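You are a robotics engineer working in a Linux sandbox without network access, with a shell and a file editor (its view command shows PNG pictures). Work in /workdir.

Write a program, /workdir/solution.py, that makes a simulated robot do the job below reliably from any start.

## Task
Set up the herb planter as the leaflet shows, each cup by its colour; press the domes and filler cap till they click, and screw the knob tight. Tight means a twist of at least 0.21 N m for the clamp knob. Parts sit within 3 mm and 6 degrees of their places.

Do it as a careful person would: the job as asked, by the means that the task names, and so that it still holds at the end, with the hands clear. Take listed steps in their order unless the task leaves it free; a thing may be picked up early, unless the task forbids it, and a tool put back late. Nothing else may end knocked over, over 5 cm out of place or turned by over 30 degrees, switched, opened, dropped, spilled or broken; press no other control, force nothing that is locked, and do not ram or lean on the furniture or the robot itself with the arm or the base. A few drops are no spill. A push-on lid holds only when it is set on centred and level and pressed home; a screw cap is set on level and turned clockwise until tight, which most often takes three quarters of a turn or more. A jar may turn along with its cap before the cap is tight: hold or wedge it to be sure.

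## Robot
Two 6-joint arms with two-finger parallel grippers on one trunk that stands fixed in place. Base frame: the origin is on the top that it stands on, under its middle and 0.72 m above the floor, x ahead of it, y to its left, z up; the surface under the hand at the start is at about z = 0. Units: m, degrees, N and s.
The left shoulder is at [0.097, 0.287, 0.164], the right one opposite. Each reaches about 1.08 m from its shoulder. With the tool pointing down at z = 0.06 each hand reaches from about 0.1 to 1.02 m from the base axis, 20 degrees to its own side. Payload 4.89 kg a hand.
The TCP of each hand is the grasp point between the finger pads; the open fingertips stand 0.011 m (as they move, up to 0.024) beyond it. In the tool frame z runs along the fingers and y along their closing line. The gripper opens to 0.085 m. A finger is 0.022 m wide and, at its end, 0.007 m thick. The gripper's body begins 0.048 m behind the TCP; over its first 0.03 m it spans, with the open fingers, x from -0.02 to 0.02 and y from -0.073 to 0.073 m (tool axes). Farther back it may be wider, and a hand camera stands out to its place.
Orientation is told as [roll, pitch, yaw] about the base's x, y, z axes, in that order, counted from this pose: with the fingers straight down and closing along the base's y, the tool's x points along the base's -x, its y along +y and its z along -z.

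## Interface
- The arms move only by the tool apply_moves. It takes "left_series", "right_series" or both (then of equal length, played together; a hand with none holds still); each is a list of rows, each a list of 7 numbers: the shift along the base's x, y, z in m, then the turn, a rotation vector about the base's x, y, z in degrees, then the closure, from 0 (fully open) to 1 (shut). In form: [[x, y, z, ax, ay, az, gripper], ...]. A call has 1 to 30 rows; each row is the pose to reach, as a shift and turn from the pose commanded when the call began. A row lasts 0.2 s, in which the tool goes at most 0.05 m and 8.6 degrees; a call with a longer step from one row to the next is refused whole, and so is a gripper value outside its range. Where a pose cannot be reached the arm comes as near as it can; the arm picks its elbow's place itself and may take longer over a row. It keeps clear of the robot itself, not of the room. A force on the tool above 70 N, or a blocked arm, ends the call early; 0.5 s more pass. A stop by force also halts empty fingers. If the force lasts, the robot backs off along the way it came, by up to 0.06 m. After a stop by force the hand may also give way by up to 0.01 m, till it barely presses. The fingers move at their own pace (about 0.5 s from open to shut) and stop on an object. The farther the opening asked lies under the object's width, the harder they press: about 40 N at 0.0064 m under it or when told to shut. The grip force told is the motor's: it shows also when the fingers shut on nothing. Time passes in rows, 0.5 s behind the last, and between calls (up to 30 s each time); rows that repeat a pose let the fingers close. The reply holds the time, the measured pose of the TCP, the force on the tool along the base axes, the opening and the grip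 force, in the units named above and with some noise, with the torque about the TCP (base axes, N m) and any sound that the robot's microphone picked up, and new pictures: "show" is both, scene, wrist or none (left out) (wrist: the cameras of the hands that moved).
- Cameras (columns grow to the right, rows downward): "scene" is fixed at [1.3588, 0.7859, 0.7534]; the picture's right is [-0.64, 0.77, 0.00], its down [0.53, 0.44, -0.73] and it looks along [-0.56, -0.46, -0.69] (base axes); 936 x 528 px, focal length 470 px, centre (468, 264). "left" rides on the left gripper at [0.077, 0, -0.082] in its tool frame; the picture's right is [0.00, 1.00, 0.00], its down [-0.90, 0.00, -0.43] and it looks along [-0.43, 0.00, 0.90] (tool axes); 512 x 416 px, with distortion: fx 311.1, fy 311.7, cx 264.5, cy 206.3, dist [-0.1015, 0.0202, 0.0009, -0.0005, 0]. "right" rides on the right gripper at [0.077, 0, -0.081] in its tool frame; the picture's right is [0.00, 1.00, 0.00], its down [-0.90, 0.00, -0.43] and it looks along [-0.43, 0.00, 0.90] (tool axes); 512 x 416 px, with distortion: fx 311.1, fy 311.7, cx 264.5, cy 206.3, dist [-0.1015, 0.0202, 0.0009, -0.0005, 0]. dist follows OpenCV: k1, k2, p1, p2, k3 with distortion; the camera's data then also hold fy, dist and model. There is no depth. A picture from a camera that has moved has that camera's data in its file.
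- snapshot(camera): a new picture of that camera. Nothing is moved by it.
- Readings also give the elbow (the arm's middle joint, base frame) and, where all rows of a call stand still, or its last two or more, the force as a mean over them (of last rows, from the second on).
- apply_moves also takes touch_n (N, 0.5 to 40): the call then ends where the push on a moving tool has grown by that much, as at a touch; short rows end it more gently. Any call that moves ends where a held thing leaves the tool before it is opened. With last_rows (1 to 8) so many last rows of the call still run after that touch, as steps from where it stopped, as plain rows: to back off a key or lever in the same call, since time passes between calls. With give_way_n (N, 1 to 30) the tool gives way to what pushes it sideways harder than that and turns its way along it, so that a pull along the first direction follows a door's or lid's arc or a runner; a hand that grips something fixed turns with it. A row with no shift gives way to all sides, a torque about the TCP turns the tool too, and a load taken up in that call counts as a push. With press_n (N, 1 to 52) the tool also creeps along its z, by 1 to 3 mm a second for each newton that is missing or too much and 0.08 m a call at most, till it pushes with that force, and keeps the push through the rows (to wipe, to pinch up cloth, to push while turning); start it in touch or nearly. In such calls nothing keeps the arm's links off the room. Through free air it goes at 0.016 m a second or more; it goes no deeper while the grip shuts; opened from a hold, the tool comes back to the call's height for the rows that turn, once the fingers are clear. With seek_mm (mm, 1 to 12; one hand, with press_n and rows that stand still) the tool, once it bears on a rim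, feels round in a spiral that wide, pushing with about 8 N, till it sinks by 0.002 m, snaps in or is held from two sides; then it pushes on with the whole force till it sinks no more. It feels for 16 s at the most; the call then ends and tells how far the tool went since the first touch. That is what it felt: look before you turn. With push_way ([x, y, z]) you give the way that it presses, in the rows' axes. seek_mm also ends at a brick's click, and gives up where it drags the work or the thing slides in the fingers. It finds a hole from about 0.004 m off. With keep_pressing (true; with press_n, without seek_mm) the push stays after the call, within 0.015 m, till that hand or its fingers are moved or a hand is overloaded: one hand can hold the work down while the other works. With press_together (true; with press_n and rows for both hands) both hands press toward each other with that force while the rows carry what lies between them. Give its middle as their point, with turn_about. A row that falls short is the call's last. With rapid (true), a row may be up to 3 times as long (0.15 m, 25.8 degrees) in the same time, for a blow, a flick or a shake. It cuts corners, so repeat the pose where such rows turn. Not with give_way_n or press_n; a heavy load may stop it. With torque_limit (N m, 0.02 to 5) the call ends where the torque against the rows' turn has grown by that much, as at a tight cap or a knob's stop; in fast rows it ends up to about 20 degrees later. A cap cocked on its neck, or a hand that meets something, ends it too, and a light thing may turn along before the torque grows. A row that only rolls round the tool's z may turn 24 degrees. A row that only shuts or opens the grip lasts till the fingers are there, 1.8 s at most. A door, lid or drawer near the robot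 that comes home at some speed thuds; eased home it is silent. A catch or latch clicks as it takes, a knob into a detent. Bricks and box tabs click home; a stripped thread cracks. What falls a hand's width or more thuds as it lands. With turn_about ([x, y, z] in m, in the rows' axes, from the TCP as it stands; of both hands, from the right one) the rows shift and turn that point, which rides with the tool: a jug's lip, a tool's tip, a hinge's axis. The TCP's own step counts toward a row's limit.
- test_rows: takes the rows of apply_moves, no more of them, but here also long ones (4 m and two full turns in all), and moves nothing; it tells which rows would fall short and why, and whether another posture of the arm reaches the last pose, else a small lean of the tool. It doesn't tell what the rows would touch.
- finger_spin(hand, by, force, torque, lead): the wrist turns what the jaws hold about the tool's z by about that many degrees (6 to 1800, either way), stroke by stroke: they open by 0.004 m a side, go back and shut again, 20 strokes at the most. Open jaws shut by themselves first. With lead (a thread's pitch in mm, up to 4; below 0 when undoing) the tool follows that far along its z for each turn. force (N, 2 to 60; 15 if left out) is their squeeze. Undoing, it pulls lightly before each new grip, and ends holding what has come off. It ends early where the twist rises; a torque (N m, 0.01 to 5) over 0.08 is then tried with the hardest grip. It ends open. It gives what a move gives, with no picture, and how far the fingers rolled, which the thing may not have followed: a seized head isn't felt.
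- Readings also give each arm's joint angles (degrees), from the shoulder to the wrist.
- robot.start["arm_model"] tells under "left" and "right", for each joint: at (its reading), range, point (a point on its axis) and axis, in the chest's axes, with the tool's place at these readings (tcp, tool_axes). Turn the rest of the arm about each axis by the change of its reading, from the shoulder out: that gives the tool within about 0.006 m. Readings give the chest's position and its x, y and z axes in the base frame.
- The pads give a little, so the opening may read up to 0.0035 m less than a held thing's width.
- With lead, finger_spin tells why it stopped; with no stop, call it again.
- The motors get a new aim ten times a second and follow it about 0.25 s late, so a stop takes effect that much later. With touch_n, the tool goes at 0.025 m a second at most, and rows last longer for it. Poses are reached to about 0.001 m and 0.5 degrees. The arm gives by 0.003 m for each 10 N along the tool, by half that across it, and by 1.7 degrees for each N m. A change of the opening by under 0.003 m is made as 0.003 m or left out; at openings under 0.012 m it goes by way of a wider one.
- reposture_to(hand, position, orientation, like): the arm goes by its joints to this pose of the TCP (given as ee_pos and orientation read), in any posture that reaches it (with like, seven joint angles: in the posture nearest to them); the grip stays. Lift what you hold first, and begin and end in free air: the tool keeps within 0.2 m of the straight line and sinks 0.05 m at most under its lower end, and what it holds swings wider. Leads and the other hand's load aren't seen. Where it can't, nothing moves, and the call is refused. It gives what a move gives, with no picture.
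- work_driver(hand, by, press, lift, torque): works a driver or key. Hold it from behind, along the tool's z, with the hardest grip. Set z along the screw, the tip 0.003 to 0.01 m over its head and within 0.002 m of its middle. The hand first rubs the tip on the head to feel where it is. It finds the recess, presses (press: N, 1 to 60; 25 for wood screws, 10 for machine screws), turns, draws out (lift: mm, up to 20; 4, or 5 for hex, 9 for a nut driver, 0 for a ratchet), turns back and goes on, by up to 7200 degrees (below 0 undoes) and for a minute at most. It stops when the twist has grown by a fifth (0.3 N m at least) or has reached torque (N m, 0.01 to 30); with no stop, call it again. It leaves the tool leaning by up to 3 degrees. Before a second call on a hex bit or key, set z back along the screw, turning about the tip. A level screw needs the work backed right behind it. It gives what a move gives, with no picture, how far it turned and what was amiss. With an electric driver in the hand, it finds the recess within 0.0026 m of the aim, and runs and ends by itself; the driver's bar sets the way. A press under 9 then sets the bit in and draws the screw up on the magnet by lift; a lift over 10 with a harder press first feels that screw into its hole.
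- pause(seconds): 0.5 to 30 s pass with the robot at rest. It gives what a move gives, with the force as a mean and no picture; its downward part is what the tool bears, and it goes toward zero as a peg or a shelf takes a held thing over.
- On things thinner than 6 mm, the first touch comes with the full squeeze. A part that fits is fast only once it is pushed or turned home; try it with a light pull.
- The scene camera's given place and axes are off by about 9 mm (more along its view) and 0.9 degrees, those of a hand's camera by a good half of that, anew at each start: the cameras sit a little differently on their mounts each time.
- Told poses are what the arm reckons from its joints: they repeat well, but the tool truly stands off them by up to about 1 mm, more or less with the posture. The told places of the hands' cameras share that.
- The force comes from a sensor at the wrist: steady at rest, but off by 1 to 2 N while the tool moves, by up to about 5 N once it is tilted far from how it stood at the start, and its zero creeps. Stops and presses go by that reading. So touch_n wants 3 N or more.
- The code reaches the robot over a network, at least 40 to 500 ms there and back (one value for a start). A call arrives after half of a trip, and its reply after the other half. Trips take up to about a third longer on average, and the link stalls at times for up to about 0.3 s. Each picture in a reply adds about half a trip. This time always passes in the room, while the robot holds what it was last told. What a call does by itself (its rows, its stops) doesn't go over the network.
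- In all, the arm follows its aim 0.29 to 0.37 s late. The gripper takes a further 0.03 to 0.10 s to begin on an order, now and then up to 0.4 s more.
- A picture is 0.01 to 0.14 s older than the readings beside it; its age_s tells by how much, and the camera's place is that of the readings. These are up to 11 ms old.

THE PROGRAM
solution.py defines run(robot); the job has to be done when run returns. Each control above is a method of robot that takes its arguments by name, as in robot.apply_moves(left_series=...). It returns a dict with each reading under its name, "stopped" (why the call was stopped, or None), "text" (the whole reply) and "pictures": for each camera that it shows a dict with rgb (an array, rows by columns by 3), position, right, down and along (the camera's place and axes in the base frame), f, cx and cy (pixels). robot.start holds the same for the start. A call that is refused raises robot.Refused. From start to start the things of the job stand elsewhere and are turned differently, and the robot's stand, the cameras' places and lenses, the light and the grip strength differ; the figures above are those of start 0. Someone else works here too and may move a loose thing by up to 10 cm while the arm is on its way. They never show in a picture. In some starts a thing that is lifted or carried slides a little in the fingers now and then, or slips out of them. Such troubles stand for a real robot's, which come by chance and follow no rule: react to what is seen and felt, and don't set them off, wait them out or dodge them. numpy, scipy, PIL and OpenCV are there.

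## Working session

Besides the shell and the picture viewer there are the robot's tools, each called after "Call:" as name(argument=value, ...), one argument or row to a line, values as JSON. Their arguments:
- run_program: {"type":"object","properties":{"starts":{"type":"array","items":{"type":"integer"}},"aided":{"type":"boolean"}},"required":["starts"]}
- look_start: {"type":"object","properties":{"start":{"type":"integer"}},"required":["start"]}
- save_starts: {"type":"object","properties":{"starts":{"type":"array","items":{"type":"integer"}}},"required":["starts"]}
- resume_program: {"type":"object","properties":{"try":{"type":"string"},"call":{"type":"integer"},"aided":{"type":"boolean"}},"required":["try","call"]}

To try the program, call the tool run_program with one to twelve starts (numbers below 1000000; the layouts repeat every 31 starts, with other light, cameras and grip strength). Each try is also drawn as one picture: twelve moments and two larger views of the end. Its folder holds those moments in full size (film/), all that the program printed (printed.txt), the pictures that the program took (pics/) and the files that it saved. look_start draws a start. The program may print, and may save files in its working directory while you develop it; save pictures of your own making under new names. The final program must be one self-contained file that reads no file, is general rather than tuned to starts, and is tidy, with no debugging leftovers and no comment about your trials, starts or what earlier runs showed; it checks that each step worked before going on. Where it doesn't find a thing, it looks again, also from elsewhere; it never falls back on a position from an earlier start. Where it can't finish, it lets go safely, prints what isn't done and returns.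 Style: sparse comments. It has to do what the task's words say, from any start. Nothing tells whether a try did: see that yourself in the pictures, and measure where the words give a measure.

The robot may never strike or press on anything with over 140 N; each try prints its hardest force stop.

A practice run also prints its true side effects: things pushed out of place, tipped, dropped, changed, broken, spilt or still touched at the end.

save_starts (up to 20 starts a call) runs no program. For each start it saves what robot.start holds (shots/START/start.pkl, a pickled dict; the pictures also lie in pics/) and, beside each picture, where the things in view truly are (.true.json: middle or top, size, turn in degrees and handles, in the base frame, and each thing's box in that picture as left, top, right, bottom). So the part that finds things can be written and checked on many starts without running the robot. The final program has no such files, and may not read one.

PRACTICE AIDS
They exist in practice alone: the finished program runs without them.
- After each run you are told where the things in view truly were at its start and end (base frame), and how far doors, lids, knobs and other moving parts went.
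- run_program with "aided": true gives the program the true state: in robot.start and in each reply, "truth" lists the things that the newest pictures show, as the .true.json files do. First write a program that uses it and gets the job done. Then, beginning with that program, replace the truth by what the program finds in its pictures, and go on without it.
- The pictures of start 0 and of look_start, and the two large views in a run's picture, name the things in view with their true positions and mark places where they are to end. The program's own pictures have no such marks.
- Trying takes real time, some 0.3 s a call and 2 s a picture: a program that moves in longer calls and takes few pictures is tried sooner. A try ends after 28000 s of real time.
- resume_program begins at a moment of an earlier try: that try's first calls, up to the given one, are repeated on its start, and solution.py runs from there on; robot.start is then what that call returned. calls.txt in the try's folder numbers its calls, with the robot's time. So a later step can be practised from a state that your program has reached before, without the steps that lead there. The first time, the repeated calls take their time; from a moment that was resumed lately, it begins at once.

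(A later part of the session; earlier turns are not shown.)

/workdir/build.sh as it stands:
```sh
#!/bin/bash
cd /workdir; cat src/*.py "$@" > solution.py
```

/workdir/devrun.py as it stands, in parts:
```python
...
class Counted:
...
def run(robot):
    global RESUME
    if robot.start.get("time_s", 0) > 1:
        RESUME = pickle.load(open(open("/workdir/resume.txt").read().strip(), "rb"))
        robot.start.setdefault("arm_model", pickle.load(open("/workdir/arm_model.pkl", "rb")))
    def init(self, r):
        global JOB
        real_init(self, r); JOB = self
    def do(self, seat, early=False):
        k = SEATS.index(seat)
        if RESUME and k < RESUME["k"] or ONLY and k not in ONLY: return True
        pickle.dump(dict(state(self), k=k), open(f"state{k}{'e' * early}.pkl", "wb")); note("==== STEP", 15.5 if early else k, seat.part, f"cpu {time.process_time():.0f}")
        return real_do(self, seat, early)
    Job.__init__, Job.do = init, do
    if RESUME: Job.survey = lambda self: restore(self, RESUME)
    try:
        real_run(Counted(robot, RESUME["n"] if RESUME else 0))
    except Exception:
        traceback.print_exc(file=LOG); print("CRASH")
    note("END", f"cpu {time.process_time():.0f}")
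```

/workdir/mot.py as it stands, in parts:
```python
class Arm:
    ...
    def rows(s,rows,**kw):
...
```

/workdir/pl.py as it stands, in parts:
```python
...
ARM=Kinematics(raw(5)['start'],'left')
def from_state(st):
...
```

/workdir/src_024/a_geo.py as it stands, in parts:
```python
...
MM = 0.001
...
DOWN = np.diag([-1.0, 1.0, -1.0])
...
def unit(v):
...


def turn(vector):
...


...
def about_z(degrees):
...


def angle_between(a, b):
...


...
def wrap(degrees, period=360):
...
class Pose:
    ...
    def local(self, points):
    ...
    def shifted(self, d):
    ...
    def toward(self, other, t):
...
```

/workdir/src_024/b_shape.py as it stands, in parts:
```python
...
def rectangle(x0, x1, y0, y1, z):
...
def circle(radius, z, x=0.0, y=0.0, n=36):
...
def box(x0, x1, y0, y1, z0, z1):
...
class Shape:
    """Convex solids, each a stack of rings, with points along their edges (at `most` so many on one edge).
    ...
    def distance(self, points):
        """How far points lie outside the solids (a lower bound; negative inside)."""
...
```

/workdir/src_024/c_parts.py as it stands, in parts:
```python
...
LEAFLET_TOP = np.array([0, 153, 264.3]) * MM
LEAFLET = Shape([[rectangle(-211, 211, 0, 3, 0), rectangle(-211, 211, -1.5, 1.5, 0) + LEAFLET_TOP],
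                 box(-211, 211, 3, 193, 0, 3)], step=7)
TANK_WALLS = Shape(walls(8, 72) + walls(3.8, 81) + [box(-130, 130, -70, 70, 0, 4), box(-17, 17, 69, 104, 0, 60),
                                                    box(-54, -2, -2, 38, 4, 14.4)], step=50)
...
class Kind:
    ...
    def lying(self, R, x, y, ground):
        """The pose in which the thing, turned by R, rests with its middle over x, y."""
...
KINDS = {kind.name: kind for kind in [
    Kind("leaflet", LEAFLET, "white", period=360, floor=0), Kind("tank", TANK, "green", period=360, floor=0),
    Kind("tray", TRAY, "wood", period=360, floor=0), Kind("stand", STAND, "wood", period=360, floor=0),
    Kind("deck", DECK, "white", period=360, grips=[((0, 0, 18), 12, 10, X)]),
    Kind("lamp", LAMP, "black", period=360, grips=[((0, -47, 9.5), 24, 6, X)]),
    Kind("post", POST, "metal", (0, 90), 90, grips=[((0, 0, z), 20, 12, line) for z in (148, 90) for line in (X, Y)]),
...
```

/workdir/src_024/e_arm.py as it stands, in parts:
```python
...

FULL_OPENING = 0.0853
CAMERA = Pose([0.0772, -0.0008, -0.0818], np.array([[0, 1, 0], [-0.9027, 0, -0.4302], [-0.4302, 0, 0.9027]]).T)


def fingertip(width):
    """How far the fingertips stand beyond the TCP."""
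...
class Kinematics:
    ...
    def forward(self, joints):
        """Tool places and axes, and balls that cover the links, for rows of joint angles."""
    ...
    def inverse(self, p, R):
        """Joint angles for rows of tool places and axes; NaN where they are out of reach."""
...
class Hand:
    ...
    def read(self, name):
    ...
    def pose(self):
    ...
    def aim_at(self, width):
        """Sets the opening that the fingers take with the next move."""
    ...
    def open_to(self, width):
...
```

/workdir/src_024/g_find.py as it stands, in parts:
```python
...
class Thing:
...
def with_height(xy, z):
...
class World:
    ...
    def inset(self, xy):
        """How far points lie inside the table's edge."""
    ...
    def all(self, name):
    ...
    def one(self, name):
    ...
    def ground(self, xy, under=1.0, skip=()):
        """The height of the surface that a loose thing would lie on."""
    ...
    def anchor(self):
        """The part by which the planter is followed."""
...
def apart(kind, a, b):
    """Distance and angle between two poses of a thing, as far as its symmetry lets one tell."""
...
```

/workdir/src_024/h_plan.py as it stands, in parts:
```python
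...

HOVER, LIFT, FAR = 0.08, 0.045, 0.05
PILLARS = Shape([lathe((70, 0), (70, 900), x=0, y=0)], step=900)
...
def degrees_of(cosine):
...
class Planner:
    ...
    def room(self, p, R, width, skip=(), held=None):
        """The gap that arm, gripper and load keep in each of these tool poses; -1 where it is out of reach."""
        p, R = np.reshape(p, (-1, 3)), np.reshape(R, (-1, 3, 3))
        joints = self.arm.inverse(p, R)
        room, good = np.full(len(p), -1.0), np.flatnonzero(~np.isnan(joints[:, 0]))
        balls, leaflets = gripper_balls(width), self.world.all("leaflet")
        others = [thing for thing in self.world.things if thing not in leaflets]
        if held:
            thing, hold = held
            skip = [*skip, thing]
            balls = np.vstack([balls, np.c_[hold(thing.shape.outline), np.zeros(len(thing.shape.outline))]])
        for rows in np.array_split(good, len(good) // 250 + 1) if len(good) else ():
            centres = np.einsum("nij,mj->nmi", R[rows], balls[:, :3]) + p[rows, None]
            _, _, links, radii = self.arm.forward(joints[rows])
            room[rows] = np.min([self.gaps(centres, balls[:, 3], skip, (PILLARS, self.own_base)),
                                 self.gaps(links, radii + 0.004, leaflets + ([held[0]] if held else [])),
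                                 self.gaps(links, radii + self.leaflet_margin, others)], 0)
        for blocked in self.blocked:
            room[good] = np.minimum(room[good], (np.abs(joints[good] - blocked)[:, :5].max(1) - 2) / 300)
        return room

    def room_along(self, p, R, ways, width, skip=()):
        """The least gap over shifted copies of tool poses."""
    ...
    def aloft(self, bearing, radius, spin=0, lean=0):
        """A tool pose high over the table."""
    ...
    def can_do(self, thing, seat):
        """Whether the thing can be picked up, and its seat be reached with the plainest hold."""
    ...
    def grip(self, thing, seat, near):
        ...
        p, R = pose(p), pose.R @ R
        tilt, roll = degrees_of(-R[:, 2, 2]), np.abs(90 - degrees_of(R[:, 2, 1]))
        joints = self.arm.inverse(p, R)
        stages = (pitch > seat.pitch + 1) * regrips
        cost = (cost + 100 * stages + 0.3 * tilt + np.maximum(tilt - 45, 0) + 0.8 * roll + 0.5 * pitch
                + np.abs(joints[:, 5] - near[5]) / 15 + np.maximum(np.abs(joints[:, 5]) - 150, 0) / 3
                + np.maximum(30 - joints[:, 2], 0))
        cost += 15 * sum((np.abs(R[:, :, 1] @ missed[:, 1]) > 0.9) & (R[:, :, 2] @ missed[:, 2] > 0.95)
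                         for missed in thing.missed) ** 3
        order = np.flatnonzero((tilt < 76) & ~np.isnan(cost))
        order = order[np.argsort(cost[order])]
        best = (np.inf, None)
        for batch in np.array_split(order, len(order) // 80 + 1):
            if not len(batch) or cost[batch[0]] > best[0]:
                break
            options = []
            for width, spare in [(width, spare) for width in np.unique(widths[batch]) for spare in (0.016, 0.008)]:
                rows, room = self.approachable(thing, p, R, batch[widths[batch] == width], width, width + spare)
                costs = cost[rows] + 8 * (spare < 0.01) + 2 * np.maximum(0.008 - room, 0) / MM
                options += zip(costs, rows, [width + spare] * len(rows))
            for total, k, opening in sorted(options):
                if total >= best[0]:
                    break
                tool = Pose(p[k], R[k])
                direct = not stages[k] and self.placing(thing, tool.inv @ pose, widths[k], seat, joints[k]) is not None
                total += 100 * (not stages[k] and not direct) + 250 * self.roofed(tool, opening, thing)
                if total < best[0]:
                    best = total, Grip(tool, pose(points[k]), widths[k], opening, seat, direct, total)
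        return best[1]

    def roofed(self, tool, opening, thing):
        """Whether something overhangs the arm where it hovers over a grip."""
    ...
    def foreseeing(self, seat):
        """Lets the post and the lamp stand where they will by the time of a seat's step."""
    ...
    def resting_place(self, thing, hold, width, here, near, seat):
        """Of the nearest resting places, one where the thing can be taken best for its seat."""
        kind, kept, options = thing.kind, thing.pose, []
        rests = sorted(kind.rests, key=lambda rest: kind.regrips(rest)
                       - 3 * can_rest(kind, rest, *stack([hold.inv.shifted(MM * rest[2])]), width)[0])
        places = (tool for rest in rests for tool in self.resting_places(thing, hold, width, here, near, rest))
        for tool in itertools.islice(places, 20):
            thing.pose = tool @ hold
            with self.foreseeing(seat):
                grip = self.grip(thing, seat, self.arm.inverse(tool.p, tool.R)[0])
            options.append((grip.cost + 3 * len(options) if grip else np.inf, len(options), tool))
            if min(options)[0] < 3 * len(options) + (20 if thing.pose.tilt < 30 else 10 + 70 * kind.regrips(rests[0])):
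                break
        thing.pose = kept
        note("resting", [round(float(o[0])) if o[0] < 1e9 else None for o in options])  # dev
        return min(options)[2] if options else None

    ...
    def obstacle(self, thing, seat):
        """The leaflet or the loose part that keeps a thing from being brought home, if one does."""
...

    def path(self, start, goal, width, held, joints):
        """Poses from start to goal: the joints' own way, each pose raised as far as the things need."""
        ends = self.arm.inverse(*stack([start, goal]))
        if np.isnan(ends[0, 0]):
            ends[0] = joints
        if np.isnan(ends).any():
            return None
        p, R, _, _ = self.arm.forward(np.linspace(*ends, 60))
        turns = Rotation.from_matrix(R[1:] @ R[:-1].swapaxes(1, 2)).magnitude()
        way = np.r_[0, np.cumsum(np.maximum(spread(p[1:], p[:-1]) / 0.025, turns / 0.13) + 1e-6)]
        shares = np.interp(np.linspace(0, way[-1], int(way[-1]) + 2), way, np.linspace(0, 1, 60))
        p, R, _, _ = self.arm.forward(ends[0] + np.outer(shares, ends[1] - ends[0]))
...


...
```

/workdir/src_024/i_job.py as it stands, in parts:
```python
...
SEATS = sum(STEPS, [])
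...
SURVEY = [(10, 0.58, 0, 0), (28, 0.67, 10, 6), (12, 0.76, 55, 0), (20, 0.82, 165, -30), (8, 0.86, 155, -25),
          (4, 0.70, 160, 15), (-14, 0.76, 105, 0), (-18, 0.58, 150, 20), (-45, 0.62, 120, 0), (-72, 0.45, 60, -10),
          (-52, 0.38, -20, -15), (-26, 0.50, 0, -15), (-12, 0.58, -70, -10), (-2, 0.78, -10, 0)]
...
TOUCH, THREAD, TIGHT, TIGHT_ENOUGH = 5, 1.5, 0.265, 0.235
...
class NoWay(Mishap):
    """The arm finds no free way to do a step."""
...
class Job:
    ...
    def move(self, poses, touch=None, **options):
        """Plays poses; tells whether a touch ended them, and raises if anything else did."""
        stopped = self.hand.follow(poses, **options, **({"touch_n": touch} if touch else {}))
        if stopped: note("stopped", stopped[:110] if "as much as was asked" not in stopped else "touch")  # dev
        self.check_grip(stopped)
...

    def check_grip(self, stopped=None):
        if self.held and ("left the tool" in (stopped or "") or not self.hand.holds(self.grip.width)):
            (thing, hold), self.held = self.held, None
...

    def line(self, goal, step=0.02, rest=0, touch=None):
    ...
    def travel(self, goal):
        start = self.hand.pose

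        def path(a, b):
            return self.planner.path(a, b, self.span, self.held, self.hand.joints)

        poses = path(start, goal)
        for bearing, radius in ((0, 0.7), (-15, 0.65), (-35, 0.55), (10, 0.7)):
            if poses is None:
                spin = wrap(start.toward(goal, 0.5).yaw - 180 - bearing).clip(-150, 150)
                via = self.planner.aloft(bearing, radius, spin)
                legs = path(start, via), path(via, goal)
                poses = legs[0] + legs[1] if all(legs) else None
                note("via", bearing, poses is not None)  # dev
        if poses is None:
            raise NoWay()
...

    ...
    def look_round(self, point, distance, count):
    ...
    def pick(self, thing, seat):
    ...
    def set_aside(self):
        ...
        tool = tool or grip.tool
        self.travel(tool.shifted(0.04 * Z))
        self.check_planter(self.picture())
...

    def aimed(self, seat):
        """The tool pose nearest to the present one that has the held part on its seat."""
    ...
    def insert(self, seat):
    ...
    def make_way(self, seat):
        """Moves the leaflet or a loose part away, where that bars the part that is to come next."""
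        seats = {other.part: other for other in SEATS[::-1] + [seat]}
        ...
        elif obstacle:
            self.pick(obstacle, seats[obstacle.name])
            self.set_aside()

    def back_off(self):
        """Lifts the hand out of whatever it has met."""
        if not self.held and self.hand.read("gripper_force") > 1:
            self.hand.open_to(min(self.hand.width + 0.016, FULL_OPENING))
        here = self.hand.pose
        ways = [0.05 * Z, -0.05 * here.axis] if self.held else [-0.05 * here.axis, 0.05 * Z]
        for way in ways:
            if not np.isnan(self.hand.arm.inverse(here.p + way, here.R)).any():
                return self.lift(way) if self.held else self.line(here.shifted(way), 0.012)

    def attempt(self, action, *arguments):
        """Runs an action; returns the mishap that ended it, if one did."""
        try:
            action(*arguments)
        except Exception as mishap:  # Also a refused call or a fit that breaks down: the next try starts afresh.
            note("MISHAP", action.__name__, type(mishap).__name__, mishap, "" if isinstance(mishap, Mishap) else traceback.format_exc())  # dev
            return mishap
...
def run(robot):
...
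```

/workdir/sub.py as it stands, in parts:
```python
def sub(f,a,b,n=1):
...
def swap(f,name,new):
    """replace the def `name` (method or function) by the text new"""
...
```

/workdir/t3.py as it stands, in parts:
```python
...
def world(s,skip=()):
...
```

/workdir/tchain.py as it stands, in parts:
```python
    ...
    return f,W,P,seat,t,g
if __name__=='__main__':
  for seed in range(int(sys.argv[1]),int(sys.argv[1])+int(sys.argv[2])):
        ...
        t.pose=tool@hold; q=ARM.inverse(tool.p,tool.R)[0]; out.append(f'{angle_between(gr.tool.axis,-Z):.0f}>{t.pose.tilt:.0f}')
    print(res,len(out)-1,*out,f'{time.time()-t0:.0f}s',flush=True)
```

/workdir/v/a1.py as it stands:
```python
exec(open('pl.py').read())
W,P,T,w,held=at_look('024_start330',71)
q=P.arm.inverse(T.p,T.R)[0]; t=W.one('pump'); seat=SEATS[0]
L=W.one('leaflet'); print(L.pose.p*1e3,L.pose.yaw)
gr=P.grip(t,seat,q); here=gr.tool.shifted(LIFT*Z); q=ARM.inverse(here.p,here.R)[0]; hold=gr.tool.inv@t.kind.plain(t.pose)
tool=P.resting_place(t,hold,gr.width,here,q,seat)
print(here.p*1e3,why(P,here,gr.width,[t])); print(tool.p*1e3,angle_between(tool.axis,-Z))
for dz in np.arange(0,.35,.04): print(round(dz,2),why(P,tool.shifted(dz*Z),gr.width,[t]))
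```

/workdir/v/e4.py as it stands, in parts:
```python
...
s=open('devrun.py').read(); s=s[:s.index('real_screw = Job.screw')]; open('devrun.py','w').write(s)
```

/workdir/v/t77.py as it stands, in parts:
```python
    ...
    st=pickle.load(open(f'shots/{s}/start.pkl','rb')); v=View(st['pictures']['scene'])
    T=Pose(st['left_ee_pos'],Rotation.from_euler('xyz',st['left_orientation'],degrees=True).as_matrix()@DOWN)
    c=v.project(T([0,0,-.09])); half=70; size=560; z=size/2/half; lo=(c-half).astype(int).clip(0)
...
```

```bash
cd /workdir && ls v/world*.pkl | wc -l; cat > v/e1.py <<'E'
import sys; sys.path.insert(0,'/workdir')
from sub import *
sub('c','''LEAFLET = Shape([[rectangle(-211, 211, 0, 3, 0), rectangle(-211, 211, -1.5, 1.5, 0) + LEAFLET_TOP],
                 box(-211, 211, 3, 193, 0, 3)], step=7)
''','''LEAFLET_EDGE = rectangle(-211, 211, -1.5, 1.5, 0) + LEAFLET_TOP
LEAFLET = Shape([[rectangle(-211, 211, 0, 3, 0), LEAFLET_EDGE], box(-211, 211, 3, 193, 0, 3)], step=7)
UNDER_LEAFLET = Shape([[rectangle(-211, 211, 0, 140, 0), LEAFLET_EDGE]], step=900)
''')
sub('h',' + 250 * self.roofed(tool, opening, thing)','')
swap('h','roofed','')
sub('h','''                                 self.gaps(links, radii + self.leaflet_margin, others)], 0)
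''','''                                 self.gaps(links, radii + self.leaflet_margin, others)], 0)
            for leaflet in leaflets:  # A wrist under its overhang couldn't be lifted out.
                gaps = UNDER_LEAFLET.distance(leaflet.pose.local(links[:, WRIST])) - radii[WRIST] - self.leaflet_margin
                room[rows] = np.minimum(room[rows], gaps.min(1))
''')
sub('e','''FULL_OPENING = 0.0853
''','''FULL_OPENING = 0.0853
WRIST = slice(33, 46)  # Among the balls that cover the links.
''')
sub('i','''        start = self.hand.pose

        def path(a, b):
            return self.planner.path(a, b, self.span, self.held, self.hand.joints)

        poses = path(start, goal)
        for bearing, radius in ((0, 0.7), (-15, 0.65), (-35, 0.55), (10, 0.7)):
            if poses is None:
                spin = wrap(start.toward(goal, 0.5).yaw - 180 - bearing).clip(-150, 150)
                via = self.planner.aloft(bearing, radius, spin)
                legs = path(start, via), path(via, goal)
                poses = legs[0] + legs[1] if all(legs) else None
                note("via", bearing, poses is not None)  # dev
''','''        poses = self.planner.route(self.hand.pose, goal, self.span, self.held, self.hand.joints)
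''')
sub('h','''    def path(self, start, goal, width, held, joints):
''','''    def route(self, start, goal, width, held, joints):
        """A path to the goal, if need be by way of a place high over the table."""
        poses = self.path(start, goal, width, held, joints)
        for bearing, radius in ((0, 0.7), (-15, 0.65), (-35, 0.55), (10, 0.7)):
            if poses is None:
                via = self.aloft(bearing, radius, wrap(start.toward(goal, 0.5).yaw - 180 - bearing).clip(-150, 150))
                legs = [self.path(*leg, width, held, joints) for leg in ((start, via), (via, goal))]
                poses = legs[0] + legs[1] if all(legs) else None
                note("via", bearing, poses is not None)  # dev
        return poses

    def path(self, start, goal, width, held, joints):
''')
sub('h','''            thing.pose = tool @ hold
            with self.foreseeing(seat):
                grip = self.grip(thing, seat, self.arm.inverse(tool.p, tool.R)[0])
            options.append((grip.cost + 3 * len(options) if grip else np.inf, len(options), tool))
''','''            if not self.route(here, tool.shifted(LIFT * Z), width, (thing, hold), near):
                continue
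            thing.pose = tool @ hold
            with self.foreseeing(seat):
                grip = self.grip(thing, seat, self.arm.inverse(tool.p, tool.R)[0])
            options.append((grip.cost + 3 * len(options) if grip else np.inf, len(options), tool))
''')
sub('i','self.travel(tool.shifted(0.04 * Z))','self.travel(tool.shifted(LIFT * Z))')
E
python v/e1.py; grep -n -B3 -A3 "def approachable" src/h_plan.py; python v/a1.py | head -5
cat > tsim.py <<'E'
# tsim.py RATE SEED0 N : whole job on a kinematic stand-in, with parts dropped at random
exec(open('pl.py').read())
import traceback,copy
LINES=[]
def note(*a): LINES.append(' '.join(map(str,a)))
Hand.said=''
class Fake:
    def __init__(s,start,rng,rate): s.start=dict(start); s.r=dict(start,text='',stopped=None); s.rng=rng; s.rate=rate; s.drops=[]; s.cut=None; s.worst=(1,)
    def set(s,T):
        q=ARM.inverse(T.p,T.R)[0]
        if np.isnan(q).any(): note('UNREACHED',T.p*1e3); s.unreached=getattr(s,'unreached',0)+1; return
        s.r['left_ee_pos']=T.p; s.r['left_orientation']=Rotation.from_matrix(T.R@DOWN.T).as_euler('xyz',degrees=True); s.r['left_joint angles']=np.r_[q[:2],0,q[2:]]
    def apply_moves(s,left_series,show,touch_n=None,**k):
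        j=s.job; T0=j.hand.pose; s.r=dict(s.r,stopped=None); rows=np.array(left_series); W=j.world
        ask=(1-rows[-1,6])*FULL_OPENING; w=s.width if ask<s.width else ask
        s.r['left_gripper_width']=w; s.r['left_gripper_force']=30*(ask<s.width)
        for i,row in enumerate(rows):
            T=Pose(T0.p+row[:3],turn(row[3:6])@T0.R)
            if touch_n and j.held and T.p[2]<T0.p[2]:
                pts=(T@j.held[1])(j.held[0].shape.corners); low=(pts[:,2]-W.ground(pts[:,:2],.02,[j.held[0]])).min()
                if low<0: s.set(T.shifted(-low*Z)); s.r['stopped']='as much as was asked'; break
            s.set(T)
            if s.cut is not None and i>=s.cut*len(rows)-1:
                s.cut=None; s.r['stopped']='left the tool'; s.width=0; s.r['left_gripper_width']=0; s.fall(j.held[0],T@j.held[1]); break
        return s.r
    def fall(s,t,pose):
        W,P,rng=s.job.world,s.job.planner,s.rng
        for _ in range(300):
            xy=pose(t.shape.middle)[:2]+rng.normal(0,.04,2); rest=t.kind.rests[rng.integers(len(t.kind.rests))]
            g=float(W.ground(xy,skip=[t])); new=t.kind.lying(about_z(rng.uniform(0,360))@rest,*xy,g)
            if W.inset(xy)>0 and P.gaps(new(t.shape.points)[None]+.0015*Z,0.,[t])[0]>0: break
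        s.lost=Thing(t.kind,new,.8); s.drops.append(f'{t.name}{new.tilt:.0f}'); note('DROP',t.name,s.lost.middle*1e3,round(new.tilt),g)
class Sim(Job):
    def picture(s): return None
    look=picture
    def check_large(s,*a): pass
    check_planter=check_large; screw=check_large; see_seated=check_large
    def check_around(s,p): s.look_round(p,.36,3)
    def find_planter(s): s.look_round(s.world.anchor().middle,.42,2)
    def look_for(s,name,around=None):
        s.look_round(with_height(around[:2],s.world.ground(around[:2])),.4,3); s.world.things.append(s.robot.lost)
    def sight(s,t,views): return views+[None]
    def go_to_see(s,point,d,views=(),near=None,eyes=()):
        s.eyes=getattr(s,'eyes',[]); Job.go_to_see(s,point,d,(),near,list(eyes)+(s.eyes[-len(views):] if views else [])); s.eyes.append(s.hand.pose(CAMERA.p))
    def approach(s,t,seat): s.robot.width=0; g=Job.approach(s,t,seat); s.robot.width=g.width; return g
    def aim(s,seat): s.held[0].pose=s.hand.pose@s.held[1]; return True
    def lower(s,seat): s.line(s.aimed(seat).shifted(seat.drop*Z))
    def press_home(s,t,seat):
        s.robot.width=0; s.hand.sounds.append('snap'); Job.press_home(s,t,seat)
    def set_aside(s):
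        def pic(): s.held[0].pose=s.hand.pose@s.held[1]
        s.picture=pic
        try: Job.set_aside(s)
        finally: del s.picture
    def see_leaflet(s,l):
        s.robot.width=.003; views=[]; s.hand.aim_at(FULL_OPENING)
        for _ in range(2): s.go_to_see(l.pose([0,.03,.14]),.38,views); views.append(None)
    def travel(s,goal):
        if s.held and s.robot.rng.random()<s.robot.rate and s.held[0].name not in SAFE: s.robot.cut=s.robot.rng.random()
        try: Job.travel(s,goal)
        finally: s.robot.cut=None
    def survey(s): s.robot.set(s.planner.aloft(*SURVEY[-1])); s.hand.reading=s.robot.r
    def do(s,seat,early=False): note('==== STEP',SEATS.index(seat),seat.part,early); return RealJob.do(s,seat,early)
RealJob=Job; SAFE=os.environ.get('SAFE','').split(',')
def sim(seed,rate):
    LINES.clear(); r=Fake(raw(5)['start'],np.random.default_rng(seed),rate); r.width=0
    j=Sim(r); W=world(seed%31); j.world.things,j.world.edges=W.things,W.edges; r.job=j; L0=W.one('leaflet').pose
    out=[]; g=dict(globals(),Job=lambda _:j,print=out.append); type(run)(run.__code__,g)(r)
    open(f'v/sim/{seed}.txt','w').write('\n'.join(LINES)+'\n')
    return j,r,out[0],apart(KINDS['leaflet'],L0,j.world.one('leaflet').pose)[0]
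if __name__=='__main__':
  os.makedirs('v/sim',exist_ok=True)
  for seed in range(int(sys.argv[2]),int(sys.argv[2])+int(sys.argv[3])):
    t0=time.time(); j,r,out,d=sim(seed,float(sys.argv[1]))
    print(seed,out[:24],f'leaf {d*1e3:.0f}',f'noway {sum("NoWay" in l for l in LINES)} unreached {getattr(r,"unreached",0)} crash {sum("Traceback" in l for l in LINES)}',*r.drops,f'{time.time()-t0:.0f}s',flush=True)
E
timeout 500 python tsim.py 0.1 0 3
```

```text
34
176-                    best = total, Grip(tool, pose(points[k]), widths[k], opening, seat, direct, total)
177-        return best[1]
178-
179:    def approachable(self, thing, p, R, rows, width, opening):
180-        """Those rows of tool poses that the open hand can come to and the shut hand can lift from."""
181-        room = np.full(len(rows), FAR)
182-        for back, rise, size in ((0, 0, width), (0, 0, opening), (0.025, 0, opening), (0.05, 0, opening),
[482. 483.   0.] 37.45693446825855
resting [116, 119, 120, 125, 133, 125, 20]
[713. 626.  77.] ([(38.0, 'blue', 'g1'), (47.8, 'leaflet', 'g57'), (53.0, 'table', 'g21')], array([-19.,  39.,  81., 114., 119., 103.]))
[743. 766.  33.] 60.00000000006615
0.0 ([(13.0, 'table', 'g18'), (14.5, 'leaflet', 'l46'), (25.8, 'purple', 'l43')], array([-21.,  59.,  63., 107., 149., -73.]))
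0 Done. leaf 0 noway 1 unreached 0 crash 0 deck0 orange180 yellow0 60s
1 Done. leaf 0 noway 0 unreached 0 crash 0 pellet180 44s
2 Done. leaf 0 noway 0 unreached 0 crash 0 orange180 46s
```

```bash
cd /workdir && export OMP_NUM_THREADS=1 OPENBLAS_NUM_THREADS=1; (python tsim.py 0.15 3 31 > v/sim_a.txt 2>&1 &); python tsim.py 0.15 34 31 > v/sim_b.txt 2>&1; sleep 60; cat v/sim_a.txt v/sim_b.txt
```

```text
Still running in the background as job /tmp/bash_jobs.1000/078dd1435909 (pid 8054).
```

```bash
cd /workdir && cat v/sim_a.txt v/sim_b.txt
```

```text
3 Done. leaf 0 noway 0 unreached 0 crash 0 pump0 pump90 yellow0 cap180 59s
4 Done. leaf 0 noway 0 unreached 0 crash 0 orange180 purple180 44s
5 Done. leaf 0 noway 0 unreached 0 crash 0 orange0 dome0 cap90 knob90 65s
6 Not done: cap, post, lam leaf 0 noway 13 unreached 0 crash 0 pellet180 pellet180 pellet0 dome90 cap90 cap90 275s
7 Done. leaf 0 noway 0 unreached 0 crash 0 pellet0 stick180 knob121 knob121 lamp0 56s
8 Done. leaf 0 noway 0 unreached 0 crash 0 pellet0 post0 41s
9 Done. leaf 0 noway 0 unreached 0 crash 0 pellet180 45s
10 Done. leaf 0 noway 0 unreached 0 crash 0 orange78 pellet180 dome90 cap59 71s
11 Not done: pellet, dome,  leaf 0 noway 0 unreached 0 crash 0 pump90 pump0 orange180 pellet180 175s
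12 Done. leaf 0 noway 0 unreached 0 crash 0 pellet0 dome90 cap59 knob180 60s
13 Done. leaf 0 noway 0 unreached 0 crash 0 yellow78 purple78 pellet88 cap0 48s
14 Done. leaf 0 noway 0 unreached 0 crash 0 pellet88 dome0 63s
15 Done. leaf 0 noway 0 unreached 0 crash 0 orange0 dome180 dome180 43s
16 Done. leaf 0 noway 0 unreached 0 crash 0 blue0 dome180 dome0 dome0 dome90 post0 post0 post0 70s
34 Done. leaf 0 noway 0 unreached 0 crash 0 pump90 pellet88 pellet0 stick180 69s
35 Done. leaf 0 noway 0 unreached 0 crash 0 orange180 orange78 dome180 dome90 dome0 lamp0 60s
36 Done. leaf 0 noway 0 unreached 0 crash 0 pellet180 dome90 dome90 69s
37 Not done: dome, stick, c leaf 0 noway 16 unreached 0 crash 0 blue180 blue78 purple0 purple78 dome90 372s
38 Not done: dome, stick, c leaf 0 noway 19 unreached 0 crash 0 purple0 dome90 dome180 297s
39 Done. leaf 0 noway 0 unreached 0 crash 0 blue78 orange0 dome180 dome90 62s
40 Done. leaf 0 noway 0 unreached 0 crash 0 orange180 purple78 purple0 pellet0 cap90 cap59 knob180 knob0 78s
41 Done. leaf 0 noway 0 unreached 0 crash 0 blue78 pellet0 dome90 cap180 61s
42 Done. leaf 0 noway 0 unreached 0 crash 0 orange78 pellet180 pellet180 dome180 dome0 stick180 post90 lamp0 113s
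```

```bash
cd /workdir && for s in 6 11 37 38; do echo "== $s"; n=$(grep -n DROP v/sim/$s.txt | tail -1 | cut -d: -f1); tail -n +$((n-2)) v/sim/$s.txt | grep -v -E "^(stopped|via)" | cut -c1-150 | head -20; done
```

```text
== 6
aside cap [685. 155.   0.] tilt 0 tool 45 [0. 0. 0.]
grip cap tilt 0 direct True w 27.8/27.8 [0. 0. 0.] [0. 0. 0.] 30.0
DROP cap [630. 256.  14.] 90 0.0
MISHAP advance Slip the cap slipped out 
MISHAP advance NoWay  
make_way None
MISHAP advance NoWay  
make_way None
MISHAP advance NoWay  
make_way None
MISHAP advance NoWay  
make_way None
==== STEP 15 cap False
MISHAP advance NoWay  
make_way None
MISHAP advance NoWay  
make_way None
MISHAP advance NoWay  
make_way None
MISHAP advance NoWay  
== 11
==== STEP 9 pellet False
grip pellet tilt 45 direct True w 25.2/25.2 [0. 0. 0.] [0. 0. 0.] 30.0
DROP pellet [846. 280.  31.] 180 0.0
MISHAP advance Slip the pellet slipped out 
MISHAP advance Mishap the pellet can't be made out 
MISHAP advance Mishap the pellet can't be made out 
MISHAP advance Mishap the pellet can't be made out 
MISHAP advance Mishap the pellet can't be made out 
MISHAP advance Mishap the pellet can't be made out 
MISHAP advance Mishap the pellet can't be made out 
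MISHAP advance Mishap the pellet can't be made out 
MISHAP advance Mishap the pellet can't be made out 
==== STEP 9 pellet False
MISHAP advance Mishap the pellet can't be made out 
MISHAP advance Mishap the pellet can't be made out 
MISHAP advance Mishap the pellet can't be made out 
MISHAP advance Mishap the pellet can't be made out 
MISHAP advance Mishap the pellet can't be made out 
MISHAP advance Mishap the pellet can't be made out 
MISHAP advance Mishap the pellet can't be made out 
== 37
aside dome [760. 630.   0.] tilt 0 tool 45 [0. 0. 0.]
grip dome tilt 0 direct True w 42.8/42.8 [0. 0. 0.] [0. 0. 0.] 30.0
DROP dome [701. 427.  21.] 90 0.0
MISHAP advance Slip the dome slipped out 
MISHAP advance NoWay  
make_way None
MISHAP advance NoWay  
make_way None
MISHAP advance NoWay  
make_way None
MISHAP advance NoWay  
make_way None
MISHAP advance NoWay  
make_way None
MISHAP advance NoWay  
make_way None
MISHAP advance NoWay  
make_way None
==== STEP 13 dome False
MISHAP advance NoWay  
== 38
==== STEP 12 dome False
grip dome tilt 8 direct True w 42.8/42.8 [0. 0. 0.] [0. 0. 0.] 30.0
DROP dome [819. 279.  18.] 180 0.0
MISHAP advance Slip the dome slipped out 
grip dome tilt 45 direct False w 42.8/42.8 [0. 0. 0.] [0. 0. 0.] 30.0
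resting [142]
aside dome [750. 264.  21.] tilt 90 tool 45 [ 0.  0. -0.]
grip dome tilt 30 direct False w 42.8/42.8 [0. 0. 0.] [0. 0. 0.] 30.0
resting [5]
aside dome [735. 255.   0.] tilt 0 tool 60 [0. 0. 0.]
grip dome tilt 0 direct True w 42.8/42.8 [0. 0. 0.] [0. 0. 0.] 30.0
top left [ 0.  0. -5.] [0. 0. 0.]
==== STEP 13 dome False
MISHAP advance NoWay  
make_way None
MISHAP advance NoWay  
make_way None
MISHAP advance NoWay  
make_way None
MISHAP advance NoWay  
```

```bash
cd /workdir && cat > v/a4.py <<'E'
__name__='x'
exec(open('tsim.py').read())
class Stop(BaseException): pass
def upto(seed,rate,pat,count=1):
    global note
    real=note; box=[]
    def n(*a):
        real(*a)
        if sum(pat in l for l in LINES)>=count: raise Stop
    note=n; init=Sim.__init__
    def i(s,r): init(s,r); box.append(s)
    Sim.__init__=i
    try: sim(seed,rate)
    except Stop: pass
    note=real; Sim.__init__=init; j=box[0]
    pickle.dump(dict(edges=j.world.edges,things=[(t.name,t.pose.p,t.pose.R,t.score,t.home) for t in j.world.things],part=j.world.things.index(j.part),q=j.hand.joints,k=int([l for l in LINES if 'STEP' in l][-1].split()[2])),open(f'v/sim/{seed}.pkl','wb'))
    return j
upto(int(sys.argv[1]),float(sys.argv[2]),sys.argv[3],int(sys.argv[4]))
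E
cat > v/a5.py <<'E'
exec(open('pl.py').read())
def load(s):
    st=pickle.load(open(f'v/sim/{s}.pkl','rb')); W,P=from_state(st); return W,P,W.things[st['part']],SEATS[st['k']],st['q']
E
python v/a4.py 11 .15 "made out" 1; python v/a4.py 38 .15 "make_way None" 1; cat > v/a6.py <<'E'
exec(open('v/a5.py').read())
W,P,t,seat,q=load(11)
for _ in range(5):
    g=P.grip(t,seat,q); q=ARM.inverse(g.hover.p,g.hover.R)[0]; print(g.cost,g.hover.p*1e3,q,ARM.inverse(g.tool.p,g.tool.R)[0])
W,P,t,seat,q=load(38)
print(t.name,t.middle*1e3,t.pose.tilt,P.can_do(t,seat),P.grip(t,seat,q), W.one('tank').pose.local(t.middle)*1e3,W.one('leaflet').pose.local(t.middle)*1e3)
E
python v/a6.py;  cat v/sim_a.txt v/sim_b.txt | grep -v "Done. leaf"; cat v/sim_a.txt v/sim_b.txt | wc -l
```

```text
321.27760152215376 [820. 215. 102.] [ 18.  50.  67. 120. 135.  85.] [ 14.  54.  69. 131. 134.  79.]
321.1054112688226 [836. 349. 102.] [-18.  44.  73. 108.  46.  77.] [-13.  49.  74. 119.  45.  83.]
321.1164734933428 [820. 215. 102.] [ 18.  50.  67. 120. 135.  85.] [ 14.  54.  69. 131. 134.  79.]
321.1054112688226 [836. 349. 102.] [-18.  44.  73. 108.  46.  77.] [-13.  49.  74. 119.  45.  83.]
321.1164734933428 [820. 215. 102.] [ 18.  50.  67. 120. 135.  85.] [ 14.  54.  69. 131. 134.  79.]
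dome [665. 269.  21.] 90.0 False None [157.  54.  21.] [ -99. -334.   21.]
6 Not done: cap, post, lam leaf 0 noway 13 unreached 0 crash 0 pellet180 pellet180 pellet0 dome90 cap90 cap90 275s
11 Not done: pellet, dome,  leaf 0 noway 0 unreached 0 crash 0 pump90 pump0 orange180 pellet180 175s
37 Not done: dome, stick, c leaf 0 noway 16 unreached 0 crash 0 blue180 blue78 purple0 purple78 dome90 372s
38 Not done: dome, stick, c leaf 0 noway 19 unreached 0 crash 0 purple0 dome90 dome180 297s
25
```

```bash
cd /workdir && cat > v/e1.py <<'E'
import sys; sys.path.insert(0,'/workdir')
from sub import *
sub('h','''                         for missed in thing.missed) ** 3
''','''                         for missed in thing.missed) ** 3
        cost -= 3 * (np.sum(R * self.arm.forward(near)[1], (1, 2)) > 2.97)  # Of equal grips, the hand keeps its own.
''')
sub('h','''    def route(self''','''    def sweep(self, thing):
        """Where the shut fingers begin, and the way they go, to push a thing out of a tight place."""
        points, options = thing.pose(thing.shape.points), []
        R = np.array([turn(lean) @ about_z(spin) @ DOWN for spin in range(0, 360, 30)
                      for lean in np.vstack([0 * X, circle(20, 0, n=8), circle(40, 0, n=12)]) / MM])
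        tilt = degrees_of(-R[:, 2, 2])
        for ahead in circle(1000, 0, n=24):
            way = SWEEP * ahead
            passed = points + np.linspace(0.1, 1, 6)[:, None, None] * way + 0.009 * Z
            if self.gaps(passed, 0.0, [thing]).min() < -0.001 or self.world.inset(thing.middle + way) < 0.07:
                continue
            behind = thing.middle + (((points - thing.middle) @ ahead).min() - 0.016) * ahead
            p = with_height(behind[:2], points[:, 2].min() + 0.01) - fingertip(0) * R[:, :, 2]
            room = np.minimum(self.room_along(p, R, [-back * R[:, :, 2] for back in (0, HOVER / 2, HOVER)], 0),
                              self.room_along(p, R, [way / 2, way, way - LIFT * R[:, :, 2]], 0, [thing]))
            freedom = self.gaps((thing.middle + way + 0.04 * Z)[None], 0.0, [thing])
            outward = ahead @ unit(thing.middle - self.world.one("tank").middle)
            worth = np.where(room > 0.001, (freedom + room.clip(0, 0.006)) / MM + 20 * outward - tilt / 8, -np.inf)
            options.append((worth.max(), len(options), Pose(p[worth.argmax()], R[worth.argmax()]), way))
        return max(options)[2:] if options and np.isfinite(max(options)[0]) else None

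    def route(self''')
sub('h','HOVER, LIFT, FAR = 0.08, 0.045, 0.05','HOVER, LIFT, SWEEP, FAR = 0.08, 0.045, 0.06, 0.05')
sub('i','''        """Moves the leaflet or a loose part away, where that bars the part that is to come next."""''',
'''        """Moves away the leaflet or the loose part that bars the part to come next, or else that part itself."""''')
sub('i','''            self.pick(obstacle, seats[obstacle.name])
            self.set_aside()
''','''            self.pick(obstacle, seats[obstacle.name])
            self.set_aside()
        elif not self.planner.grip(self.part, seat, self.hand.joints):
            self.nudge(self.part)

    def nudge(self, thing):
        """Pushes a thing that can't be gripped where it lies to freer ground."""
        sweep = self.planner.sweep(thing)
        if sweep is None:
            raise NoWay()
        start, way = sweep
        self.hand.aim_at(0.001)
        self.travel(start @ Pose(-HOVER * Z))
        if not self.line(start, 0.005, touch=TOUCH):
            self.line(start.shifted(way), 0.004, touch=TOUCH)
            thing.pose = thing.pose.shifted(0.9 * (self.hand.pose.p - start.p) * [1, 1, 0])
        note("nudge", thing.name, way / MM, (self.hand.pose.p - start.p) / MM, angle_between(start.axis, -Z))  # dev
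        self.line(self.hand.pose.shifted(-0.1 * way) @ Pose(-LIFT * Z), 0.012)
''')
E
python v/e1.py; python v/a4.py 6 .15 "make_way None" 1; python v/a4.py 37 .15 "make_way None" 1; cat > v/a6.py <<'E'
exec(open('v/a5.py').read())
for s in map(int,sys.argv[1:]):
  W,P,t,seat,q=load(s)
  for k in range(4):
    ok=P.can_do(t,seat); print(s,t.name,round(t.pose.tilt),W.one('tank').pose.local(t.middle)*1e3,ok)
    if ok: break
    t0=time.time(); sw=P.sweep(t)
    if not sw: print('none'); break
    print('  ',sw[1]@W.one('tank').pose.R*1e3,angle_between(sw[0].axis,-Z),round(time.time()-t0)); t.pose=t.pose.shifted(.9*sw[1])
E
python v/a6.py 38 6 37;  cat v/sim_a.txt v/sim_b.txt | grep -v "Done. leaf"; cat v/sim_a.txt v/sim_b.txt | wc -l
```

```text
38 dome 90 [157.  54.  21.] False
   [21. 56. -0.] 40.00000000013658 14
38 dome 90 [175. 105.  21.] True
6 cap 90 [ -1. -87.  14.] False
   [-59. -10.   0.] 40.00000000013657 14
6 cap 90 [-55. -95.  14.] True
37 dome 90 [156.  11.  21.] False
   [ 25. -55.  -0.] 40.00000000013658 14
37 dome 90 [178. -38.  21.] True
6 Not done: cap, post, lam leaf 0 noway 13 unreached 0 crash 0 pellet180 pellet180 pellet0 dome90 cap90 cap90 275s
11 Not done: pellet, dome,  leaf 0 noway 0 unreached 0 crash 0 pump90 pump0 orange180 pellet180 175s
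37 Not done: dome, stick, c leaf 0 noway 16 unreached 0 crash 0 blue180 blue78 purple0 purple78 dome90 372s
38 Not done: dome, stick, c leaf 0 noway 19 unreached 0 crash 0 purple0 dome90 dome180 297s
31
```

```bash
cd /workdir && kill -- -$(cat /tmp/bash_jobs.1000/078dd1435909/pid); pgrep -af tsim.py; export OMP_NUM_THREADS=1 OPENBLAS_NUM_THREADS=1; python tsim.py 0.25 100 31 > v/sim_a.txt 2>&1 & python tsim.py 0.25 147 31 > v/sim_b.txt 2>&1; wait; cat v/sim_a.txt v/sim_b.txt | grep -v "Done. leaf"
```

```text
Still running in the background as job /tmp/bash_jobs.1000/97d2ab403ac3 (pid 8507).
```

```bash
cd /workdir && cat > devfault.py <<'E'


DROP_RATE = 0.12
real_travel, real_approach = Job.travel, Job.approach
def faulty_travel(self, goal):
    rng = np.random.default_rng(self.robot.n + int(self.grey[0] * 1000))
    if not (self.held and rng.random() < DROP_RATE and self.__dict__.get("drops", 0) < 4 and self.held[0].name not in ("deck", "lamp")): return real_travel(self, goal)
    poses = self.planner.route(self.hand.pose, goal, self.span, self.held, self.hand.joints)
    if poses is None: raise NoWay()
    self.drops = self.__dict__.get("drops", 0) + 1
    self.move(poses[:rng.integers(len(poses)) + 1])
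    note("DROP", self.held[0].name, self.hand.pose.p / MM); self.hand.open_to(0.06); self.hand.open_to(0)
    self.check_grip("left the tool")
def nudged_approach(self, thing, seat):
    grip = real_approach(self, thing, seat)
    if thing.pose.tilt > 50 and self.__dict__.get("nudges", 0) < 1:
        self.nudges = 1; self.nudge(thing); return real_approach(self, thing, seat)
    return grip
Job.travel, Job.approach = faulty_travel, nudged_approach
E
sleep 560; cat v/sim_a.txt v/sim_b.txt | grep -v "Done. leaf"; cat v/sim_a.txt v/sim_b.txt | wc -l
```

```text
103 Not done: knob leaf 0 noway 34 unreached 0 crash 0 deck0 pellet0 pellet88 pellet88 dome90 dome0 dome180 dome0 dome0 stick84 stick0 post90 knob180 551s
147 Not done: knob leaf 0 noway 34 unreached 0 crash 0 purple180 purple180 purple180 purple0 pellet88 pellet0 dome0 dome0 knob90 385s
150 Not done: pump, deck, bl leaf 0 noway 34 unreached 0 crash 0 pump90 54s
15
```

```bash
cd /workdir && cat v/sim_a.txt v/sim_b.txt | grep -v "Done. leaf"; cat v/sim_a.txt v/sim_b.txt | wc -l;  for s in $(cat v/sim_a.txt v/sim_b.txt | grep -v "Done. leaf" | cut -d' ' -f1); do echo "== $s"; n=$(grep -n DROP v/sim/$s.txt | tail -1 | cut -d: -f1); tail -n +$((n)) v/sim/$s.txt | grep -v -E "^(stopped|via)" | cut -c1-150 | head -8; done
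```

```text
103 Not done: knob leaf 0 noway 34 unreached 0 crash 0 deck0 pellet0 pellet88 pellet88 dome90 dome0 dome180 dome0 dome0 stick84 stick0 post90 knob180 551s
147 Not done: knob leaf 0 noway 34 unreached 0 crash 0 purple180 purple180 purple180 purple0 pellet88 pellet0 dome0 dome0 knob90 385s
150 Not done: pump, deck, bl leaf 0 noway 34 unreached 0 crash 0 pump90 54s
156 Not done: yellow, pellet leaf 0 noway 1 unreached 0 crash 18 pump90 deck0 blue180 yellow0 blue0 blue0 46s
20
== 103
DROP knob [584. 388.  87.] 180 0.07700000585781783
MISHAP advance Slip the knob slipped out 
MISHAP advance NoWay  
make_way None
MISHAP make_way NoWay  
MISHAP advance NoWay  
make_way None
MISHAP make_way NoWay  
== 147
DROP knob [435. 449.  15.] 90 0.0
MISHAP advance Slip the knob slipped out 
MISHAP advance NoWay  
make_way None
MISHAP make_way NoWay  
MISHAP advance NoWay  
make_way None
MISHAP make_way NoWay  
== 150
DROP pump [450. 261.  20.] 90 0.0039999981616455115
MISHAP advance Slip the pump slipped out 
MISHAP advance NoWay  
make_way None
MISHAP make_way NoWay  
MISHAP advance NoWay  
make_way None
MISHAP make_way NoWay  
== 156
DROP blue [562. 224.  28.] 0 0.0
MISHAP advance Slip the blue slipped out 
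grip blue tilt 0 direct True w 44.0/44.0 [0. 0. 0.] [0. 0. 0.] 30.0
==== STEP 3 orange False
grip orange tilt 0 direct True w 44.0/44.0 [0. 0. 0.] [0. 0. 0.] 30.0
==== STEP 4 yellow False
MISHAP advance TypeError 'NoneType' object is not subscriptable Traceback (most recent call last):
  File "/workdir/src/i_job.py", line 598, in attempt
```

```bash
cd /workdir && for f in runs/0{1[0-9],2[0-9]}_start*/log.txt; do awk -v f=${f:5:13} '/ grip /{g=$1" "$2" "$4" "$8} /left the tool/{print f,g,"->",$1,$2,$7}' $f; done | sort -k2 -u | sort | head -50
```

```text
012_start26/l 249 447s dome True -> 254 458s 14
013_start26/l 290 554s dome True -> 291 556s 4
013_start26/l 58 125s deck True -> 59 127s 4
013_start5/lo 37 92s pump False -> 44 108s 4
015_start5/lo 184 373s left shut -> 193 384s row
016_start1/lo 124 248s knob True -> 137 268s 143.5
016_start1/lo 57 129s lamp True -> 58 131s 4
016_start11/l 93 208s knob True -> 106 231s 159.0
016_start7/lo 57 122s lamp True -> 58 124s 4
016_start8/lo 93 205s knob True -> 103 223s 159.1
016_start8/lo 93 205s knob True -> 104 224s 4
016_start9/lo 93 200s knob True -> 105 221s 119.1
017_start131/ 416 728s cap True -> 417 729s 4
018_start137/ 37 103s pump True -> 39 106s 6
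018_start140/ 246 466s lamp True -> 247 467s 4
019_start201/ 60 140s deck True -> 61 142s 4
019_start203/ 37 96s pump True -> 39 99s 4
019_start203/ 75 168s deck True -> 76 170s 4
019_start206/ 169 338s purple True -> 171 341s 3
019_start206/ 313 584s dome True -> 315 588s 7
019_start206/ 37 94s pump False -> 39 99s 6
019_start206/ 423 771s stick False -> 425 777s 18
021_start212/ 37 89s pump True -> 38 91s 4
021_start231/ 448 899s stick True -> 449 901s 4
024_start319/ 321 634s dome False -> 323 640s 18
024_start320/ 37 109s pump True -> 39 113s 5
024_start320/ 469 1102s cap True -> 470 1103s 4
024_start321/ 344 770s dome True -> 346 776s 15
024_start330/ 37 98s pump False -> 39 104s 8
```

```bash
sleep 570
```

```text
(no output)
```

```bash
sleep 570
```

```text
(no output)
```

```bash
cd /workdir && cat v/sim_a.txt v/sim_b.txt | grep -v "Done. leaf" | cut -c1-200; cat v/sim_a.txt v/sim_b.txt | wc -l; cat v/sim_a.txt v/sim_b.txt | grep "Done. leaf" | grep -v "leaf 0 noway [0-3] unreached 0 crash 0" | cut -c1-150; for s in $(cat v/sim_a.txt v/sim_b.txt | grep -v "Done. leaf" | cut -d' ' -f1 | grep -v -E "103|147|150|156"); do echo "== $s"; n=$(grep -n DROP v/sim/$s.txt | tail -1 | cut -d: -f1); tail -n +$((n)) v/sim/$s.txt | grep -v -E "^(stopped|via)" | cut -c1-150 | head -8; done
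```

```text
103 Not done: knob leaf 0 noway 34 unreached 0 crash 0 deck0 pellet0 pellet88 pellet88 dome90 dome0 dome180 dome0 dome0 stick84 stick0 post90 knob180 551s
107 Not done: knob leaf 0 noway 17 unreached 0 crash 0 yellow78 yellow180 yellow180 purple0 pellet180 pellet88 pellet88 pellet180 dome90 dome180 dome90 dome90 dome180 lamp0 lamp0 knob90 1124s
147 Not done: knob leaf 0 noway 34 unreached 0 crash 0 purple180 purple180 purple180 purple0 pellet88 pellet0 dome0 dome0 knob90 385s
150 Not done: pump, deck, bl leaf 0 noway 34 unreached 0 crash 0 pump90 54s
156 Not done: yellow, pellet leaf 0 noway 1 unreached 0 crash 18 pump90 deck0 blue180 yellow0 blue0 blue0 46s
160 Not done: knob leaf 0 noway 26 unreached 0 crash 0 pellet180 pellet88 pellet0 dome90 stick84 stick0 stick0 stick0 knob90 knob0 knob121 lamp0 knob180 knob180 knob180 471s
163 Not done: deck, blue, or leaf 0 noway 34 unreached 0 crash 0 deck0 25s
169 Not done: lamp, knob leaf 0 noway 34 unreached 0 crash 0 yellow0 dome90 dome180 lamp0 80s
176 Not done: deck, blue, or leaf 0 noway 32 unreached 0 crash 0 deck0 deck0 30s
48
166 Done. leaf 12 noway 1 unreached 0 crash 0 pump90 orange78 orange180 orange78 pellet180 pellet0 pellet0 pellet0 pellet0 cap59 knob121 knob90 knob12
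167 Done. leaf 24 noway 1 unreached 0 crash 0 pump90 pump0 purple180 pellet0 pellet0 pellet88 pellet88 cap59 cap180 cap59 cap0 knob90 post0 170s
== 107
DROP knob [485. 469.  92.] 90 0.07700000585808355
MISHAP advance Slip the knob slipped out 
MISHAP advance NoWay  
make_way leaflet
leaflet_goals ['knob'] [(0, array([28., 28., -0.])), (0, array([40.,  0.,  0.])), (0, array([49., 49.,  0.]))]
MISHAP advance NoWay  
make_way leaflet
leaflet_goals ['knob'] [(0, array([28., 28., -0.])), (0, array([40.,  0.,  0.])), (0, array([49., 49.,  0.]))]
== 160
DROP knob [538. 339.  87.] 180 0.07700000585804266
MISHAP advance Slip the knob slipped out 
MISHAP advance NoWay  
make_way None
MISHAP make_way NoWay  
MISHAP advance NoWay  
make_way None
MISHAP make_way NoWay  
== 163
DROP deck [445. 255.  14.] 0 0.0
MISHAP advance Slip the deck slipped out 
MISHAP advance NoWay  
make_way None
MISHAP make_way NoWay  
MISHAP advance NoWay  
make_way None
MISHAP make_way NoWay  
== 169
DROP lamp [542. 455.  86.] 0 0.07700000585808355
MISHAP advance Slip the lamp slipped out 
MISHAP advance NoWay  
make_way None
MISHAP make_way NoWay  
MISHAP advance NoWay  
make_way None
MISHAP make_way NoWay  
== 176
DROP deck [450. 352.  18.] 0 0.004000005858106143
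MISHAP advance Slip the deck slipped out 
MISHAP advance NoWay  
make_way None
MISHAP make_way NoWay  
MISHAP advance NoWay  
make_way None
MISHAP make_way NoWay  
```

```bash
cd /workdir && kill -- -$(cat /tmp/bash_jobs.1000/97d2ab403ac3/pid); python v/a4.py 163 .25 "make_way None" 1; cat > v/a7.py <<'E'
exec(open('v/a5.py').read())
W,P,t,seat,q=load(163); T=W.one('tank'); print(T.pose.local(t.middle)*1e3,t.pose.yaw-T.pose.yaw)
E
python v/a7.py; rm -rf src_025; cp -r src src_025; ./build.sh devrun.py devfault.py; python -c "import ast;ast.parse(open('solution.py').read())"
```

```text
[-138.   16.   14.] -108.38766435926125
```

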